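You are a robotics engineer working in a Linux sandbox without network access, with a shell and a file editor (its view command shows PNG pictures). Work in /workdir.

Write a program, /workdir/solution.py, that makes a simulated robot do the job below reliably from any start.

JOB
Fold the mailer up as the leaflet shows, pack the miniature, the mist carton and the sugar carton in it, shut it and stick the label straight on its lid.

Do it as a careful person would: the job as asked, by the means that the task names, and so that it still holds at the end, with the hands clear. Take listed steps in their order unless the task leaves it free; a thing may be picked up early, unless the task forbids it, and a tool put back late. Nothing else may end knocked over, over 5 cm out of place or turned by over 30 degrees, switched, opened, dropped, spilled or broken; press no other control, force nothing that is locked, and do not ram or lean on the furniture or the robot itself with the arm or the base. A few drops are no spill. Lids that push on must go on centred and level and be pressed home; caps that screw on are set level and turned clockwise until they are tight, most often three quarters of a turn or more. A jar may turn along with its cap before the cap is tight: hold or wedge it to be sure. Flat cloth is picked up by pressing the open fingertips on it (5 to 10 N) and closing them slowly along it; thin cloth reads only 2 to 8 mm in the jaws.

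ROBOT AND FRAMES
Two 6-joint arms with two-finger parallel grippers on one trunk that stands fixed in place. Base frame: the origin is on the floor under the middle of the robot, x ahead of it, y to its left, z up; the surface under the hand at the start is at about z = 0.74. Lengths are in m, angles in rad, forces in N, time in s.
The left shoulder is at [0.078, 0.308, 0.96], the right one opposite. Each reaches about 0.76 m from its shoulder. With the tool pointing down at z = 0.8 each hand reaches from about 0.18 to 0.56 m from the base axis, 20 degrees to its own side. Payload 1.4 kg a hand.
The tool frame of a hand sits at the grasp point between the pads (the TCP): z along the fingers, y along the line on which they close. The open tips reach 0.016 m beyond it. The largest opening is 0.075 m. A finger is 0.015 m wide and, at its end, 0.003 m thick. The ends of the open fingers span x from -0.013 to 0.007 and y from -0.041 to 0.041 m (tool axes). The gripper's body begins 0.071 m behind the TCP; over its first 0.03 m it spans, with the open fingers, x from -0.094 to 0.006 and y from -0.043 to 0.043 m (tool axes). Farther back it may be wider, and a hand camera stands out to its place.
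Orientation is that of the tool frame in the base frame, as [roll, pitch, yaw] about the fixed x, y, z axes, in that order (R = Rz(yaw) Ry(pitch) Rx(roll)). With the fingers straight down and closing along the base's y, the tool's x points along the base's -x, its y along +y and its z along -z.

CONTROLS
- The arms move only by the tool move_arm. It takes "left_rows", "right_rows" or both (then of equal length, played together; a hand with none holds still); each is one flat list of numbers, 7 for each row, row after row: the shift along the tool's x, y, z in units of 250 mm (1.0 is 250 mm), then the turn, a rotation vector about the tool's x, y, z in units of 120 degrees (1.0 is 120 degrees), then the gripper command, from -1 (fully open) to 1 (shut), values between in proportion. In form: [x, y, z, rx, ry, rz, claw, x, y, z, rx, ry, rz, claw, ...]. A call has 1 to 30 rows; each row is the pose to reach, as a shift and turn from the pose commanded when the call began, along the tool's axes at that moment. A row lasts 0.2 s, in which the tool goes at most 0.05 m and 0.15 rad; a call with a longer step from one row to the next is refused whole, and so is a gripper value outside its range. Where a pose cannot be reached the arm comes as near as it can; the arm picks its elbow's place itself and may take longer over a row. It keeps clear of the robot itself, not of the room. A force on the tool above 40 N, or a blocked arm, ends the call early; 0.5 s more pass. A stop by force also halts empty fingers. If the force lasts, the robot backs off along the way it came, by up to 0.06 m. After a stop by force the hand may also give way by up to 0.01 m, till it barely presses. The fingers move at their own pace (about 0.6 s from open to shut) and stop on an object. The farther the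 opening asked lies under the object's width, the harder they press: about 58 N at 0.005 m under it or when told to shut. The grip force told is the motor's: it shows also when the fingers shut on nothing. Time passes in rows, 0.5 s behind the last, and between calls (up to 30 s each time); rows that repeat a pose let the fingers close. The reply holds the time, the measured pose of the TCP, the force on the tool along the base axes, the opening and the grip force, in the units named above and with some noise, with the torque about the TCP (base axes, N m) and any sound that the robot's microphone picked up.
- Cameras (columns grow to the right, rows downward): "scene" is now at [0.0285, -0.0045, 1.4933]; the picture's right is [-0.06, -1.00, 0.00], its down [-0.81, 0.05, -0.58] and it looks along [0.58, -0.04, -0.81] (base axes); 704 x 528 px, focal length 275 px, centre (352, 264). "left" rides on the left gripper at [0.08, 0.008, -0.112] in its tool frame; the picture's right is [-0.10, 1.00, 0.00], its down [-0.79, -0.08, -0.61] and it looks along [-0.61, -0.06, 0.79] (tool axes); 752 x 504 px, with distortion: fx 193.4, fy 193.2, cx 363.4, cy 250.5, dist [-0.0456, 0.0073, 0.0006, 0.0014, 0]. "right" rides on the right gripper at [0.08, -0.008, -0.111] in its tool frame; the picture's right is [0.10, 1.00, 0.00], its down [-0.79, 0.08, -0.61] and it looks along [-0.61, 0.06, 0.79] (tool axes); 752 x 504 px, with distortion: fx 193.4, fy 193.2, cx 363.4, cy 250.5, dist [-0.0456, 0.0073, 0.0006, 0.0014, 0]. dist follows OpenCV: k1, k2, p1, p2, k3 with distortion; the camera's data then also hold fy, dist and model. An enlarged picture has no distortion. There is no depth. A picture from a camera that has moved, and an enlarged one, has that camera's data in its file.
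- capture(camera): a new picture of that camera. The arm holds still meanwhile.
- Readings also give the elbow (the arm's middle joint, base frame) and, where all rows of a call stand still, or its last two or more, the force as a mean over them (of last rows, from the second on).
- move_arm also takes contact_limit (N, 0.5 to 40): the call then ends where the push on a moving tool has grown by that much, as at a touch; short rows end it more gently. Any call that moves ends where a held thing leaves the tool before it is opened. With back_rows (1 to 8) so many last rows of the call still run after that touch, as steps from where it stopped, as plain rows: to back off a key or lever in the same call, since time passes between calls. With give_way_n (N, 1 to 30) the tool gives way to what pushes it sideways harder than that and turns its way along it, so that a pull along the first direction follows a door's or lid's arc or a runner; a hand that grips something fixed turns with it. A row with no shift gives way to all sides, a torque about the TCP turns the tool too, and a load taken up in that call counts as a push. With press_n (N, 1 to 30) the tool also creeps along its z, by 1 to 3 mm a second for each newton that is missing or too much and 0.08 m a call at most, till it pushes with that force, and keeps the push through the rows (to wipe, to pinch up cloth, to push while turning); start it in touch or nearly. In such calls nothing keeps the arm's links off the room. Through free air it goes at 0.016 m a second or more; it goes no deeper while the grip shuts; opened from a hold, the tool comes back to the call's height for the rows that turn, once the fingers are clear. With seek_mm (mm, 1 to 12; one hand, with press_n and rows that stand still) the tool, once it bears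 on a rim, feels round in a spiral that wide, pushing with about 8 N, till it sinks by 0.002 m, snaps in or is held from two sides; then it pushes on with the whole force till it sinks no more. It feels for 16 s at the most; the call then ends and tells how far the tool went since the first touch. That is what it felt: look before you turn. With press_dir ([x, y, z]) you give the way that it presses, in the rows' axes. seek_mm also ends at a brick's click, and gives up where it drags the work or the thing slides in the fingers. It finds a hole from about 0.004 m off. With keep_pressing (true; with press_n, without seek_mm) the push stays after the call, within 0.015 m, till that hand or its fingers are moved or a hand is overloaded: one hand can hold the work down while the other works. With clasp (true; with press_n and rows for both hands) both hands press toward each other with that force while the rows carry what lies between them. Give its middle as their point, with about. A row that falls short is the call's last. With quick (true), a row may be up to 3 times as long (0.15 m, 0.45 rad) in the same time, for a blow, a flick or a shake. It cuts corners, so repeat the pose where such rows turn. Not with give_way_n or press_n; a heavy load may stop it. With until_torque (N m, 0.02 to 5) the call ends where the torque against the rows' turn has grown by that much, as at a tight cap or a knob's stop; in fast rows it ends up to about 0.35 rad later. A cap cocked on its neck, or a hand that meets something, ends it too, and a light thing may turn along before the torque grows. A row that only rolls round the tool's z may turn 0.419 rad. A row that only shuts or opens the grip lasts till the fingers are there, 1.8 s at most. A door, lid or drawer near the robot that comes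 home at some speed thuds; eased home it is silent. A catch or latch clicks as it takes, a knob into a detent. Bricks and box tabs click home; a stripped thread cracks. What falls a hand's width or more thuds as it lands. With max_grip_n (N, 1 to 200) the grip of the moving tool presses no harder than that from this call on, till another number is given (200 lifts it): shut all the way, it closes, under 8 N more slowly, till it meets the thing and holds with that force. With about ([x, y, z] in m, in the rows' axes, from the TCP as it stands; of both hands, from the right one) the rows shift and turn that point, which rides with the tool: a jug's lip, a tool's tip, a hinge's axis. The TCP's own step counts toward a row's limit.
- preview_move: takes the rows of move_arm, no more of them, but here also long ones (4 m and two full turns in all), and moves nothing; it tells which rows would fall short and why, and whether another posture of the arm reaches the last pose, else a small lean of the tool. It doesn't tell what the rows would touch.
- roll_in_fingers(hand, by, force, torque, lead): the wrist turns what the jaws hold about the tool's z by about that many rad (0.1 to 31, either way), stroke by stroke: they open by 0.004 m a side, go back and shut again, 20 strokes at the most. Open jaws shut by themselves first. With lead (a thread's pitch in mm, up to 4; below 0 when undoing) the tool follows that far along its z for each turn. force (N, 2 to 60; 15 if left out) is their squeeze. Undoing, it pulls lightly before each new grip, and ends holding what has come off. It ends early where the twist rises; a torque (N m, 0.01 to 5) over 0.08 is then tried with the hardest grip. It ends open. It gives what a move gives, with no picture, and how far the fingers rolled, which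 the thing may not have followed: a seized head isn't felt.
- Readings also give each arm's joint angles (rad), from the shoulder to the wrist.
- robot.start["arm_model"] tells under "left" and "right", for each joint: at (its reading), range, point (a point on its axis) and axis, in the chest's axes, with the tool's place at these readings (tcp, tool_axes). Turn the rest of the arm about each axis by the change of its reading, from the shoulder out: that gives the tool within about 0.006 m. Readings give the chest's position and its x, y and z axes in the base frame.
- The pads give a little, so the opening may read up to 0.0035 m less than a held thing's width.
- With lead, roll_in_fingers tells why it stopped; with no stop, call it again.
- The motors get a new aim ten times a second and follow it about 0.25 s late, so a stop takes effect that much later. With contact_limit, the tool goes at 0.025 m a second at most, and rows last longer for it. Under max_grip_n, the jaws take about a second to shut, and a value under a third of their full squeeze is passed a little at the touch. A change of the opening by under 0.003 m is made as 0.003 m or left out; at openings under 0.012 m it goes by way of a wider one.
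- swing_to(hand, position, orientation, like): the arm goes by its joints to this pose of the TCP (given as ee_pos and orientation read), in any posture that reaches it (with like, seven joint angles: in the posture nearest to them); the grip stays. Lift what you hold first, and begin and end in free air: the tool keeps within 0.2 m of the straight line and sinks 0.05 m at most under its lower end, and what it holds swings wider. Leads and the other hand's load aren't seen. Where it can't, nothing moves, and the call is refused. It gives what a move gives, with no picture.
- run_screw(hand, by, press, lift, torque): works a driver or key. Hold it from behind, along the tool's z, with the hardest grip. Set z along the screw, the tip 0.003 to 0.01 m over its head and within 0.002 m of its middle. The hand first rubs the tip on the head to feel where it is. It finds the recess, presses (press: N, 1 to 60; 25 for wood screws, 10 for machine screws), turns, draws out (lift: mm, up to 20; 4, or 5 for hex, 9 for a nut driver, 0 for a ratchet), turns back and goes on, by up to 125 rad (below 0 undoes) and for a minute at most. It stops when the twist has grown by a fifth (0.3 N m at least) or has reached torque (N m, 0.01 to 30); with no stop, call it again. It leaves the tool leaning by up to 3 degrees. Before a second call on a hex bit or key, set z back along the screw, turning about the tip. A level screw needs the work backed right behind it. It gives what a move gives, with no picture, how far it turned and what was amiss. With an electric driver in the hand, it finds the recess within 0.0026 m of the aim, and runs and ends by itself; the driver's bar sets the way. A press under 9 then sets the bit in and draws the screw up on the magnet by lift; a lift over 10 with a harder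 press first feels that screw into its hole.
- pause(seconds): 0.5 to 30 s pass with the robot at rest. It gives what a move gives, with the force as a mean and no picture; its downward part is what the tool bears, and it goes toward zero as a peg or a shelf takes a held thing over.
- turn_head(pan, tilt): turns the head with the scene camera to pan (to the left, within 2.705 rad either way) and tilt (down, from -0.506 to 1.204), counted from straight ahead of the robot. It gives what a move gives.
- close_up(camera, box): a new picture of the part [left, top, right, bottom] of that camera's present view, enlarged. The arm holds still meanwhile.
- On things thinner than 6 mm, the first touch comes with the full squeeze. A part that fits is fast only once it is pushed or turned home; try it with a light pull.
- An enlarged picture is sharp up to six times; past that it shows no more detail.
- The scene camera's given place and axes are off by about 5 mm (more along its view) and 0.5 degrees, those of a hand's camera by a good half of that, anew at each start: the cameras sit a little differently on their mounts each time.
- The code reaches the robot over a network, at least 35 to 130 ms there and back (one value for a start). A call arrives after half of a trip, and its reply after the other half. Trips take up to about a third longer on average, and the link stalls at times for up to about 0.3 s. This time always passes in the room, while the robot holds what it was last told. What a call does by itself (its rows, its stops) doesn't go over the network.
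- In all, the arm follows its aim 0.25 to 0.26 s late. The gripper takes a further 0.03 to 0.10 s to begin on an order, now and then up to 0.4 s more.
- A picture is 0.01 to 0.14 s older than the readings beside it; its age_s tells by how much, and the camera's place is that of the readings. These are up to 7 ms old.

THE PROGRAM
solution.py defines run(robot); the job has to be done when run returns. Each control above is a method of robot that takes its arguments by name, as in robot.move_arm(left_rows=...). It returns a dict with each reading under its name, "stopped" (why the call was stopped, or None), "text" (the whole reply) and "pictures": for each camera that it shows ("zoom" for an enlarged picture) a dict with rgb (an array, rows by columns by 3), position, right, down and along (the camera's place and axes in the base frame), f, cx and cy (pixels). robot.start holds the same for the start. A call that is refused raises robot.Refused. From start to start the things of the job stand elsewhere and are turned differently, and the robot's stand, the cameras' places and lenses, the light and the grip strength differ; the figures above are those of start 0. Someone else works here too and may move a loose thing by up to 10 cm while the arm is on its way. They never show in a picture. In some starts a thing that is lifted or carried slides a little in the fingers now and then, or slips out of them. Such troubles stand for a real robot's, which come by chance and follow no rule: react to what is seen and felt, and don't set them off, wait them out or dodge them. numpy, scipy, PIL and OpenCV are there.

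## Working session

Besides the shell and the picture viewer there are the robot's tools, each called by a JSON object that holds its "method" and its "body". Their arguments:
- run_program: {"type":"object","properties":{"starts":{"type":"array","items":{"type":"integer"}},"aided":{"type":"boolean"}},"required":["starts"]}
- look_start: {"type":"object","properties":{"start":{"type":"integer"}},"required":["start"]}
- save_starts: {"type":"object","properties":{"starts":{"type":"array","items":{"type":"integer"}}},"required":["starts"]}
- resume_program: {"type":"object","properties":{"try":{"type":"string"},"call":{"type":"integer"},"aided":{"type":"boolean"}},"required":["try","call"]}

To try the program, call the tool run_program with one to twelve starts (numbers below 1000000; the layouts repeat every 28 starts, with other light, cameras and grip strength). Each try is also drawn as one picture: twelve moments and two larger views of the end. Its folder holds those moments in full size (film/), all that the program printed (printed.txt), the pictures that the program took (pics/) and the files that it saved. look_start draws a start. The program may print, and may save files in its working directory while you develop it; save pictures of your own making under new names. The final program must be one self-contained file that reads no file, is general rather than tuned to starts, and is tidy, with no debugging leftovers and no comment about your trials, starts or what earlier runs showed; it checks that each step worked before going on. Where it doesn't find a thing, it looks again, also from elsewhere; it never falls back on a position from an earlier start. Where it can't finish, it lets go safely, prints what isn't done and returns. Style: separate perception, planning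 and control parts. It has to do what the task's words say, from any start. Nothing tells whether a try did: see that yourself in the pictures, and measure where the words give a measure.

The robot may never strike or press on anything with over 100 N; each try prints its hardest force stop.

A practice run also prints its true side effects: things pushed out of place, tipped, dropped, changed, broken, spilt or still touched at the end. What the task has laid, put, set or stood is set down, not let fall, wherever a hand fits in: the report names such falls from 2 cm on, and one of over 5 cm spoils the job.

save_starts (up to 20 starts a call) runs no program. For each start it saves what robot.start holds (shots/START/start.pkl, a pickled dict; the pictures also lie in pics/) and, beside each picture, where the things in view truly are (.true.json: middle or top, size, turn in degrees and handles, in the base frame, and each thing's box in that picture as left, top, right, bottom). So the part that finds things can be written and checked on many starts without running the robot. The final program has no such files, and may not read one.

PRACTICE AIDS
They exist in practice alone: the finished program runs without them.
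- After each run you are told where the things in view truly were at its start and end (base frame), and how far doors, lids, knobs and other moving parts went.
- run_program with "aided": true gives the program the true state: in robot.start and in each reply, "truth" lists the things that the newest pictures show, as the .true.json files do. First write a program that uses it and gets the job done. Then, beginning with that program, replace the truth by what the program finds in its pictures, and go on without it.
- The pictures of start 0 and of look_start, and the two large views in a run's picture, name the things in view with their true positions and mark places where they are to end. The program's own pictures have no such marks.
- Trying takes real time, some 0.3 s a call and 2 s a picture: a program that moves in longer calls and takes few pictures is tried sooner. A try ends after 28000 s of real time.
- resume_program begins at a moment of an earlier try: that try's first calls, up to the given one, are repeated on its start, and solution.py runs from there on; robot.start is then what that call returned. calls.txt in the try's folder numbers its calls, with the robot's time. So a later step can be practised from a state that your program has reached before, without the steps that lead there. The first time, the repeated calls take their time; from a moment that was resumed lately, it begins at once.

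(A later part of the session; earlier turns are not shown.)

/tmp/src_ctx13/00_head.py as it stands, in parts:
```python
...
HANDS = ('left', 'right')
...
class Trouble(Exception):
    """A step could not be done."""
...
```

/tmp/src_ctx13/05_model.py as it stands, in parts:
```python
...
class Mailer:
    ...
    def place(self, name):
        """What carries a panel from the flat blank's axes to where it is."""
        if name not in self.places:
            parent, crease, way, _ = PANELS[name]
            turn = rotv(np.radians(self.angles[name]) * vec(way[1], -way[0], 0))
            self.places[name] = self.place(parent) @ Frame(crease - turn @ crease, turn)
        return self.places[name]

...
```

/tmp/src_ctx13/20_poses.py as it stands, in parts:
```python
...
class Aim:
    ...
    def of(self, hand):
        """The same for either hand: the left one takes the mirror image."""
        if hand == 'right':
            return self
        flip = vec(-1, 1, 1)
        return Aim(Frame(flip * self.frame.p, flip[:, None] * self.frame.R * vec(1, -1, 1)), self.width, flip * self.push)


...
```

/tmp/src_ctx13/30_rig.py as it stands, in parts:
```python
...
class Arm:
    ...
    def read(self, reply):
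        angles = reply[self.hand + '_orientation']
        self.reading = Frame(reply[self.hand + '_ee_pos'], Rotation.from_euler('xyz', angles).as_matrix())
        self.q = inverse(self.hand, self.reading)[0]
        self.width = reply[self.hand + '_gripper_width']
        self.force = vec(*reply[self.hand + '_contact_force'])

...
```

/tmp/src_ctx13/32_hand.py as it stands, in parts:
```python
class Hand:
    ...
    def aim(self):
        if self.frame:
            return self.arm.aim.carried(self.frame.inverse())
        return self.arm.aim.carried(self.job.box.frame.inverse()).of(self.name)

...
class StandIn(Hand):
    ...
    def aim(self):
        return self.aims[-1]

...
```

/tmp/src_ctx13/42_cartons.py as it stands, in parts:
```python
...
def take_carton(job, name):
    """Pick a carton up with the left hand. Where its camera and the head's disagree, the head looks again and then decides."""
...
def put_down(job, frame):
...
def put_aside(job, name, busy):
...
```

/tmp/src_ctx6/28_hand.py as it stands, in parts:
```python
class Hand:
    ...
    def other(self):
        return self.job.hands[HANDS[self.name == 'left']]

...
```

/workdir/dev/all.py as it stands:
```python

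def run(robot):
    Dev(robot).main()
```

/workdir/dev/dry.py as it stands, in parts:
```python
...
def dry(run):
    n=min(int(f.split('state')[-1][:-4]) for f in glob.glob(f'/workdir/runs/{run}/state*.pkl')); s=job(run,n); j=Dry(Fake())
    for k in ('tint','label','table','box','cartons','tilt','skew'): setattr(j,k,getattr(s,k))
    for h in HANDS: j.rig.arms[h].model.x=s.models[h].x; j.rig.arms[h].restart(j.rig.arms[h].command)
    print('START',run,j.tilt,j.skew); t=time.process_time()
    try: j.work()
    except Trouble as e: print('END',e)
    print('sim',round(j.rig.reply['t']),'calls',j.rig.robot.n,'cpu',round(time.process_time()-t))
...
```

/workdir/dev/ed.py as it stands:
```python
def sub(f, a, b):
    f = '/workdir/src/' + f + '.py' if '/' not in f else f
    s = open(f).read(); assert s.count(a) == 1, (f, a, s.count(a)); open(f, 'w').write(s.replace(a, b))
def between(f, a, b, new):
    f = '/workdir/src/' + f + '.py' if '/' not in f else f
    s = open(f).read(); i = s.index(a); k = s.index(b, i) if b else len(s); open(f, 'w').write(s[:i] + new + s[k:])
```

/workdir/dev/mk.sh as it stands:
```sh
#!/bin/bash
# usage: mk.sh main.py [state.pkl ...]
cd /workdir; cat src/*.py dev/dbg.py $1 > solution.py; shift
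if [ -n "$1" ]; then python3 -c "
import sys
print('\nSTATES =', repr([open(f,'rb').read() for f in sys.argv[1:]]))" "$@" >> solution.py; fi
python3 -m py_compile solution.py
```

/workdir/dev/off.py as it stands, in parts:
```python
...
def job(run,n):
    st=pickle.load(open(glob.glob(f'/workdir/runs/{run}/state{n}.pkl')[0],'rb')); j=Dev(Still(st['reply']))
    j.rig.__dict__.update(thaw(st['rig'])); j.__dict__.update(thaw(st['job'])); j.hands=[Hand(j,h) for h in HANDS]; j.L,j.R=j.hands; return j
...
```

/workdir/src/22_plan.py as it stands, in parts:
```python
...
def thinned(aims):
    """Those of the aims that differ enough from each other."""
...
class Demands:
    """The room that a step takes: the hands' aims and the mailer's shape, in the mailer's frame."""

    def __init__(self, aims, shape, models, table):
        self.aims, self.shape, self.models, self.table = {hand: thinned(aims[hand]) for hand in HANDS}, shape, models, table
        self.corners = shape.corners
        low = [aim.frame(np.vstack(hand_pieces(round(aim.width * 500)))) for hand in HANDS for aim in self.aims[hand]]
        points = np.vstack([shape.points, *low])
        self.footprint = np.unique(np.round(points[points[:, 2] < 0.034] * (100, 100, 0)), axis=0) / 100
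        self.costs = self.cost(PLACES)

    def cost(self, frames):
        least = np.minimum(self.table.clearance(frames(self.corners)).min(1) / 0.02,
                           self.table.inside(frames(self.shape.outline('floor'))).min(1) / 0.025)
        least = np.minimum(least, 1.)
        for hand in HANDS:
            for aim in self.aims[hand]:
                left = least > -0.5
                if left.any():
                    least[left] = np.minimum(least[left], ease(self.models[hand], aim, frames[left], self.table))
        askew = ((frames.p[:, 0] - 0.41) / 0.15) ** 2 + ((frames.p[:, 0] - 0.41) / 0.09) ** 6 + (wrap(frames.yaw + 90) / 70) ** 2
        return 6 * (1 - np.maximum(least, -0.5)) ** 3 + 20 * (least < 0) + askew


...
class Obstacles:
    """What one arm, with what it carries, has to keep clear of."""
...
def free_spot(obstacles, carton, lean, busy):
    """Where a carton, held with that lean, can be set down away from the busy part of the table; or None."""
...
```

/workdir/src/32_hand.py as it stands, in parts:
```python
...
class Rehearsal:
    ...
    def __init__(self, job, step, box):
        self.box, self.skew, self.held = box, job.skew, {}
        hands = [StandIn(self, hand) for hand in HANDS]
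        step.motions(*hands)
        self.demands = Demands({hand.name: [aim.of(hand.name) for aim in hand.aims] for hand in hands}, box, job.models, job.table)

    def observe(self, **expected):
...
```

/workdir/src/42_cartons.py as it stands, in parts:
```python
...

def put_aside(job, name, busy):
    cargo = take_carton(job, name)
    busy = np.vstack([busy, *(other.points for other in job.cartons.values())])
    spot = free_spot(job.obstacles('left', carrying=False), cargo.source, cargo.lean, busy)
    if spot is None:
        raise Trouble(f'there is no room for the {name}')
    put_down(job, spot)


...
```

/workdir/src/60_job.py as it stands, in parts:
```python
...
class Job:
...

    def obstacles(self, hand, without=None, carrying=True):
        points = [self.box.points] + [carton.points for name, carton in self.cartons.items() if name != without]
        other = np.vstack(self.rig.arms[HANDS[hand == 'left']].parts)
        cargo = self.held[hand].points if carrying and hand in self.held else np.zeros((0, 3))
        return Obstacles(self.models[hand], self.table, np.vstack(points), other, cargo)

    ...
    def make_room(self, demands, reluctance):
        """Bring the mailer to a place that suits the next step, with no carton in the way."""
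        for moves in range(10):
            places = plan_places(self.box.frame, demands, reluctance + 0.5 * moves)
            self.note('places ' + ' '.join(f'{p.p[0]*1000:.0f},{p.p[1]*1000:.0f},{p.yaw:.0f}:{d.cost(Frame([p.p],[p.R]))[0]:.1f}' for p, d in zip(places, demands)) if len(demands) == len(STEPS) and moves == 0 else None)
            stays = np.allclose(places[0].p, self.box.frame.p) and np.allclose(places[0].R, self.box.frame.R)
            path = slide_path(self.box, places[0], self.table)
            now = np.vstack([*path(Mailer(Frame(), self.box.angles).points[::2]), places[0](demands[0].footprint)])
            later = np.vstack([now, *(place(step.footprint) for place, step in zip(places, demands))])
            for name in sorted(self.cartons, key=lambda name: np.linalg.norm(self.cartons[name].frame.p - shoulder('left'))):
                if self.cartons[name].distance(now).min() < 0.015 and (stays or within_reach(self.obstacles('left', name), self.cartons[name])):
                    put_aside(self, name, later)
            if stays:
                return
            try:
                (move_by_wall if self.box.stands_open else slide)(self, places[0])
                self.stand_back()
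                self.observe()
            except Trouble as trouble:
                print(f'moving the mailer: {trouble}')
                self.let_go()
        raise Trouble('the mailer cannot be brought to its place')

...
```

```bash
cd /workdir && cat > /tmp/e2.py <<'EOF'
exec(open('/workdir/dev/ed.py').read())
sub('22_plan','''    """The room that a step takes: the hands' aims and the mailer's shape, in the mailer's frame."""

    def __init__(self, aims, shape, models, table):
        self.aims, self.shape, self.models, self.table = {hand: thinned(aims[hand]) for hand in HANDS}, shape, models, table
        self.corners = shape.corners
''','''    """The room that a step takes: the hands' aims and the mailer's shape in the mailer's frame, and whether it fetches a carton."""

    def __init__(self, aims, shape, fetches, models, table):
        self.aims, self.shape, self.models, self.table = {hand: thinned(aims[hand]) for hand in HANDS}, shape, models, table
        self.corners, self.fetches = shape.corners, fetches
''')
sub('22_plan','''+ 20 * (least < 0) + askew
''','''+ 20 * (least < 0) + askew + 6 * self.fetches * np.maximum(frames.p[:, 1], 0)
''')
sub('32_hand','''        self.demands = Demands({hand.name: [aim.of(hand.name) for aim in hand.aims] for hand in hands}, box, job.models, job.table)
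''','''        aims = {hand.name: [aim.of(hand.name) for aim in hand.aims] for hand in hands}
        self.demands = Demands(aims, box, isinstance(step, Packing), job.models, job.table)
''')
sub('42_cartons','''def put_aside(job, name, busy):
    cargo = take_carton(job, name)
    busy = np.vstack([busy, *(other.points for other in job.cartons.values())])
    spot = free_spot(job.obstacles('left', carrying=False), cargo.source, cargo.lean, busy)
    if spot is None:
        raise Trouble(f'there is no room for the {name}')
    put_down(job, spot)
''','''def put_aside(job, name, zones, open_mailer):
    """Put a carton outside the first of these zones that leaves room, where the open mailer will not be in the way of taking it."""
    cargo = take_carton(job, name)
    obstacles = job.obstacles('left', carrying=False, also=open_mailer)
    for zone in zones:
        spot = free_spot(obstacles, cargo.source, cargo.lean, np.vstack([zone, *(other.points for other in job.cartons.values())]))
        if spot:
            put_down(job, spot)
            return
    raise Trouble(f'there is no room for the {name}')
''')
sub('60_job','''    def obstacles(self, hand, without=None, carrying=True):
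        points = [self.box.points] + [''','''    def obstacles(self, hand, without=None, carrying=True, also=()):
        points = [self.box.points, *also] + [''')
sub('60_job','''            for name in sorted(self.cartons, key''','''            open_mailer = [place(step.shape.points) for place, step in zip(places, demands) if step.fetches]
            for name in sorted(self.cartons, key''')
sub('60_job','put_aside(self, name, later)','put_aside(self, name, (later, now), open_mailer)')
EOF
python3 /tmp/e2.py; ls runs | grep -E "^0(76|80|83)" | tr '\n' ' '; cat > /tmp/alldry.sh <<'EOF'
cd /workdir
A="076_start17 076_start33 076_start7 076_start8 076_start10 076_start2 076_start31 076_start34 076_start37 076_start39 076_start40 076_start43"
B="083_start140 083_start141 083_start144 083_start153 083_start154 083_start159 083_start152 083_start145 083_start146 083_start151 083_start156 083_start158"
export OMP_NUM_THREADS=1 OPENBLAS_NUM_THREADS=1
python3 dev/dry.py $A > /tmp/d1.txt 2>&1 & python3 dev/dry.py $B > /tmp/d2.txt 2>&1; wait
cat /tmp/d1.txt /tmp/d2.txt | grep -v "places\|slid\|label (" | sed 's/ 0.74 *\]/]/; s/  */ /g' | tr '\n' ';' | sed 's/START/\n/g' | cut -c1-420
EOF
bash /tmp/alldry.sh
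```

```text
076_start10 076_start17 076_start2 076_start31 076_start33 076_start34 076_start37 076_start39 076_start40 076_start43 076_start7 076_start8 080_start10 080_start131 080_start15 080_start39 080_start58 080_start59 080_start62 080_start72 080_start74 080_start8 080_start85 080_start9 083_start140 083_start141 083_start144 083_start145 083_start146 083_start151 083_start152 083_start153 083_start154 083_start156 083_start158 083_start159 
 076_start17 40 22; 0 aside miniature [0.425 0.355] 90; 5 aside mist carton [0.275 0.28 ] -150; 6 drawn 13/13 to [0.403 0.06 ] -90; 7 drawn 7/7 to [ 0.365 -0. ] -90;drag sugar carton [0.0536 0.045 0. ]; 12 drawn 6/6 to [ 0.403 -0.02 ] -90;sim 1018 calls 830 cpu 14;
 076_start33 40 22; 5 aside miniature [0.305 0.265] -120; 6 drawn 11/11 to [0.415 0.1 ] -90; 7 drawn 9/9 to [ 0.39 -0. ] -90; 12 drawn 5/5 to [ 0.415 -0.02 ] -90;sim 907 calls 758 cpu 10;
 076_start7 40 22; 0 aside mist carton [0.515 0.34 ] 150; 5 aside miniature [0.5 0.445] 150; 6 drawn 11/11 to [0.428 0.06 ] -90; 7 drawn 8/8 to [ 0.403 -0.02 ] -90; 13 drawn 5/5 to [ 0.403 -0.02 ] -80;sim 902 calls 756 cpu 10;
 076_start8 40 22;drag mist carton [-0.0174 0.0985 0. ]; 0 aside mist carton [0.515 0.355] 90; 6 drawn 10/10 to [ 0.39 -0. ] -100; 10 drawn 6/6 to [ 0.378 -0.02 ] -90; 12 drawn 5/5 to [ 0.403 -0.02 ] -90;sim 983 calls 792 cpu 12;
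 076_start10 26 0; 0 aside miniature [0.395 0.37 ] -150; 0 aside mist carton [0.545 0.37 ] 120; 6 drawn 6/6 to [ 0.403 -0. ] -90;the label: the right hand cannot reach [ 0.463 -0.423 0.845];sim 885 calls 742 cpu 9;
 076_start2 40 22; 0 aside mist carton [0.305 0.4 ] -90; 6 drawn 8/8 to [ 0.415 -0. ] -110; 10 drawn 10/10 to [0.365 0.04 ] -90; 12 drawn 7/7 to [ 0.415 -0.02 ] -90;sim 894 calls 730 cpu 10;
 076_start31 40 22; 0 aside miniature [0.32 0.28] 60; 0 aside sugar carton [0.245 0.13 ] 90; 5 aside mist carton [0.455 0.355] 180; 6 drawn 7/7 to [ 0.39 -0. ] -90; 12 drawn 6/6 to [ 0.415 -0.04 ] -90;sim 900 calls 758 cpu 11;
 076_start34 33 22; 5 aside mist carton [0.335 0.415] 180; 6 drawn 12/12 to [0.403 0.14 ] -90; 7 drawn 11/11 to [ 0.39 -0. ] -90; 13 drawn 6/6 to [ 0.403 -0. ] -80;sim 876 calls 728 cpu 11;
 076_start37 40 22; 0 aside mist carton [0.5 0.28] 90; 6 drawn 9/9 to [ 0.415 -0.08 ] -110; 7 drawn 11/11 to [ 0.39 -0. ] -90; 12 drawn 5/5 to [ 0.415 -0.02 ] -90;sim 1012 calls 838 cpu 10;
 076_start39 0.0 0.0; 6 drawn 10/10 to [0.428 0.02 ] -80; 7 drawn 8/8 to [ 0.378 -0. ] -90;Traceback (most recent call last):; File "/workdir/dev/dry.py", line 54, in <module>; for i in sys.argv[1:]: dry(i); ~~~^^^; File "/workdir/dev/dry.py", line 50, in dry; try: j.work(); ~~~~~~^^; File "/workdir/src/60_job.py", line 312, in work; step.do(self); ~~~~~~~^^^^^^; File "/workdir/src/60_job.py", line 32, in do; cargo =
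 083_start140 40 22; 0 aside miniature [0.35 0.325] -150; 0 aside mist carton [0.53 0.22] 120; 0 aside sugar carton [0.485 0.34 ] 120; 6 drawn 9/9 to [ 0.39 -0.02] -90; 13 drawn 6/6 to [ 0.403 -0.02 ] -80;sim 979 calls 820 cpu 11;
 083_start141 40 22; 0 aside mist carton [0.47 0.445] -120; 6 drawn 11/11 to [0.403 0.08 ] -80; 7 drawn 10/10 to [ 0.403 -0.02 ] -90; 12 drawn 6/6 to [ 0.403 -0. ] -80;sim 997 calls 824 cpu 11;
 083_start144 40 22; 0 aside mist carton [0.59 0.205] 60; 5 aside miniature [0.455 0.385] 180; 6 drawn 7/7 to [0.39 0.02] -90; 13 drawn 6/6 to [0.403 0.02 ] -80;sim 886 calls 738 cpu 10;
 083_start153 40 22; 0 aside sugar carton [0.41 0.385] 180; 6 drawn 11/11 to [0.415 0.12 ] -90; 7 drawn 10/10 to [ 0.39 -0. ] -90;sim 967 calls 768 cpu 12;
 083_start154 40 22; 0 aside mist carton [0.575 0.265] -90; 5 aside sugar carton [0.47 0.355] 90; 6 drawn 8/8 to [ 0.39 -0. ] -90; 12 drawn 6/6 to [ 0.415 -0.04 ] -90;sim 914 calls 752 cpu 10;
 083_start159 40 22; 0 aside miniature [0.305 0.34 ] 90; 0 aside sugar carton [0.515 0.25 ] 150; 5 aside mist carton [0.425 0.34 ] -150; 6 drawn 10/10 to [ 0.39 -0. ] -90; 12 drawn 5/5 to [ 0.415 -0.02 ] -90;sim 979 calls 820 cpu 11;
 083_start152 40 22; 0 aside mist carton [0.545 0.28 ] -90; 5 aside sugar carton [0.425 0.385] 90; 6 drawn 9/9 to [0.415 0.06 ] -90; 7 drawn 7/7 to [ 0.378 -0. ] -90;sim 937 calls 774 cpu 9;
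 083_start145 40 22; 5 aside miniature [0.335 0.28 ] -120; 6 drawn 10/10 to [0.415 0.08 ] -90; 7 drawn 8/8 to [ 0.403 -0. ] -90; 12 drawn 6/6 to [ 0.415 -0.04 ] -90;sim 880 calls 728 cpu 10;
 083_start146 33 22; 1 aside miniature [0.29 0.355] 90; 6 drawn 17/17 to [0.39 0.14] -90; 7 drawn 11/11 to [ 0.403 -0. ] -90; 13 drawn 5/5 to [ 0.403 -0. ] -80;sim 957 calls 790 cpu 11;
 083_start151 40 22; 0 aside mist carton [0.275 0.355] 150; 5 aside sugar carton [0.395 0.37 ] -150; 6 drawn 11/11 to [0.428 0.04 ] -80; 7 drawn 8/8 to [ 0.378 -0. ] -90; 12 drawn 6/6 to [ 0.415 -0.02 ] -90;sim 989 calls 804 cpu 13;
 083_start156 40 22; 0 aside miniature [0.275 0.28 ] 90; 0 aside sugar carton [0.425 0.43 ] 180; 6 drawn 12/12 to [0.428 0.08 ] -90; 7 drawn 9/9 to [ 0.403 -0.02 ] -90;sim 970 calls 798 cpu 12;
 083_start158 40 22; 5 aside miniature [0.47 0.43] 90; 5 aside sugar carton [0.575 0.22 ] -90; 6 drawn 9/9 to [0.403 0.08 ] -90; 7 drawn 8/8 to [ 0.39 -0. ] -90; 12 drawn 6/6 to [ 0.428 -0.02 ] -90;sim 960 calls 792 cpu 12;
```

```bash
cd /workdir
cp /tmp/alldry.sh dev/; bash dev/mk.sh dev/all.py; cat dev/scan.py dev/o.sh
```

```text
# scan.py RUN : notable lines of each start's out.txt
import sys,glob,re
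for d in sorted(glob.glob(f'/workdir/runs/{sys.argv[1]}_start*'),key=lambda d:int(d.split('start')[-1])):
    step=None; out=[]; lost=0
    for l in open(d+'/out.txt'):
        l=l.rstrip()
        if l.startswith('=='):
            k=l.split()[1]
            if k==step: out.append(f'[{k}] RETRY')
            step=k; continue
        m=re.search(r'obs.*\|(-?\d+),(-?\d+),(-?\d+)',l); mv=re.search(r'moved (-?\d+),(-?\d+),(-?\d+)',l)
        big=lambda m,a,b: m and (max(abs(int(m[1])),abs(int(m[2])))>a or abs(int(m[3]))>b)
        if (re.match(r'[a-zA-Z]',l) and not l.startswith('last')) or 'MIS' in l or ('STOP' in l and 'left the tool' not in l) or 'unseen' in l or big(m,3 if step not in('13','14') else 5,2) or big(mv,12,6) or ('heard' in l and 'click' not in l):
            out.append(f'[{step}] '+re.sub(r'\w+=-?\d+ ','',l.strip())[:110])
        if 'MIS 0.' in l and float(l.split('MIS ')[1])>0.15: lost+=1
        if lost>1: break
    print(d.split('/')[-1],'|',' ; '.join(out)[:int(sys.argv[2]) if len(sys.argv)>2 else 700])
#!/bin/bash
# usage: o.sh run start firststep [laststep] [width]
e=$(( ${4:-98} + 1 )); echo "--- $2"; sed -n "/^== $3 /,\$p" /workdir/runs/$1_start$2/out.txt | sed "/^== $e /,\$d" | grep -v 'places\|felt' | cut -c1-${5:-170}
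```

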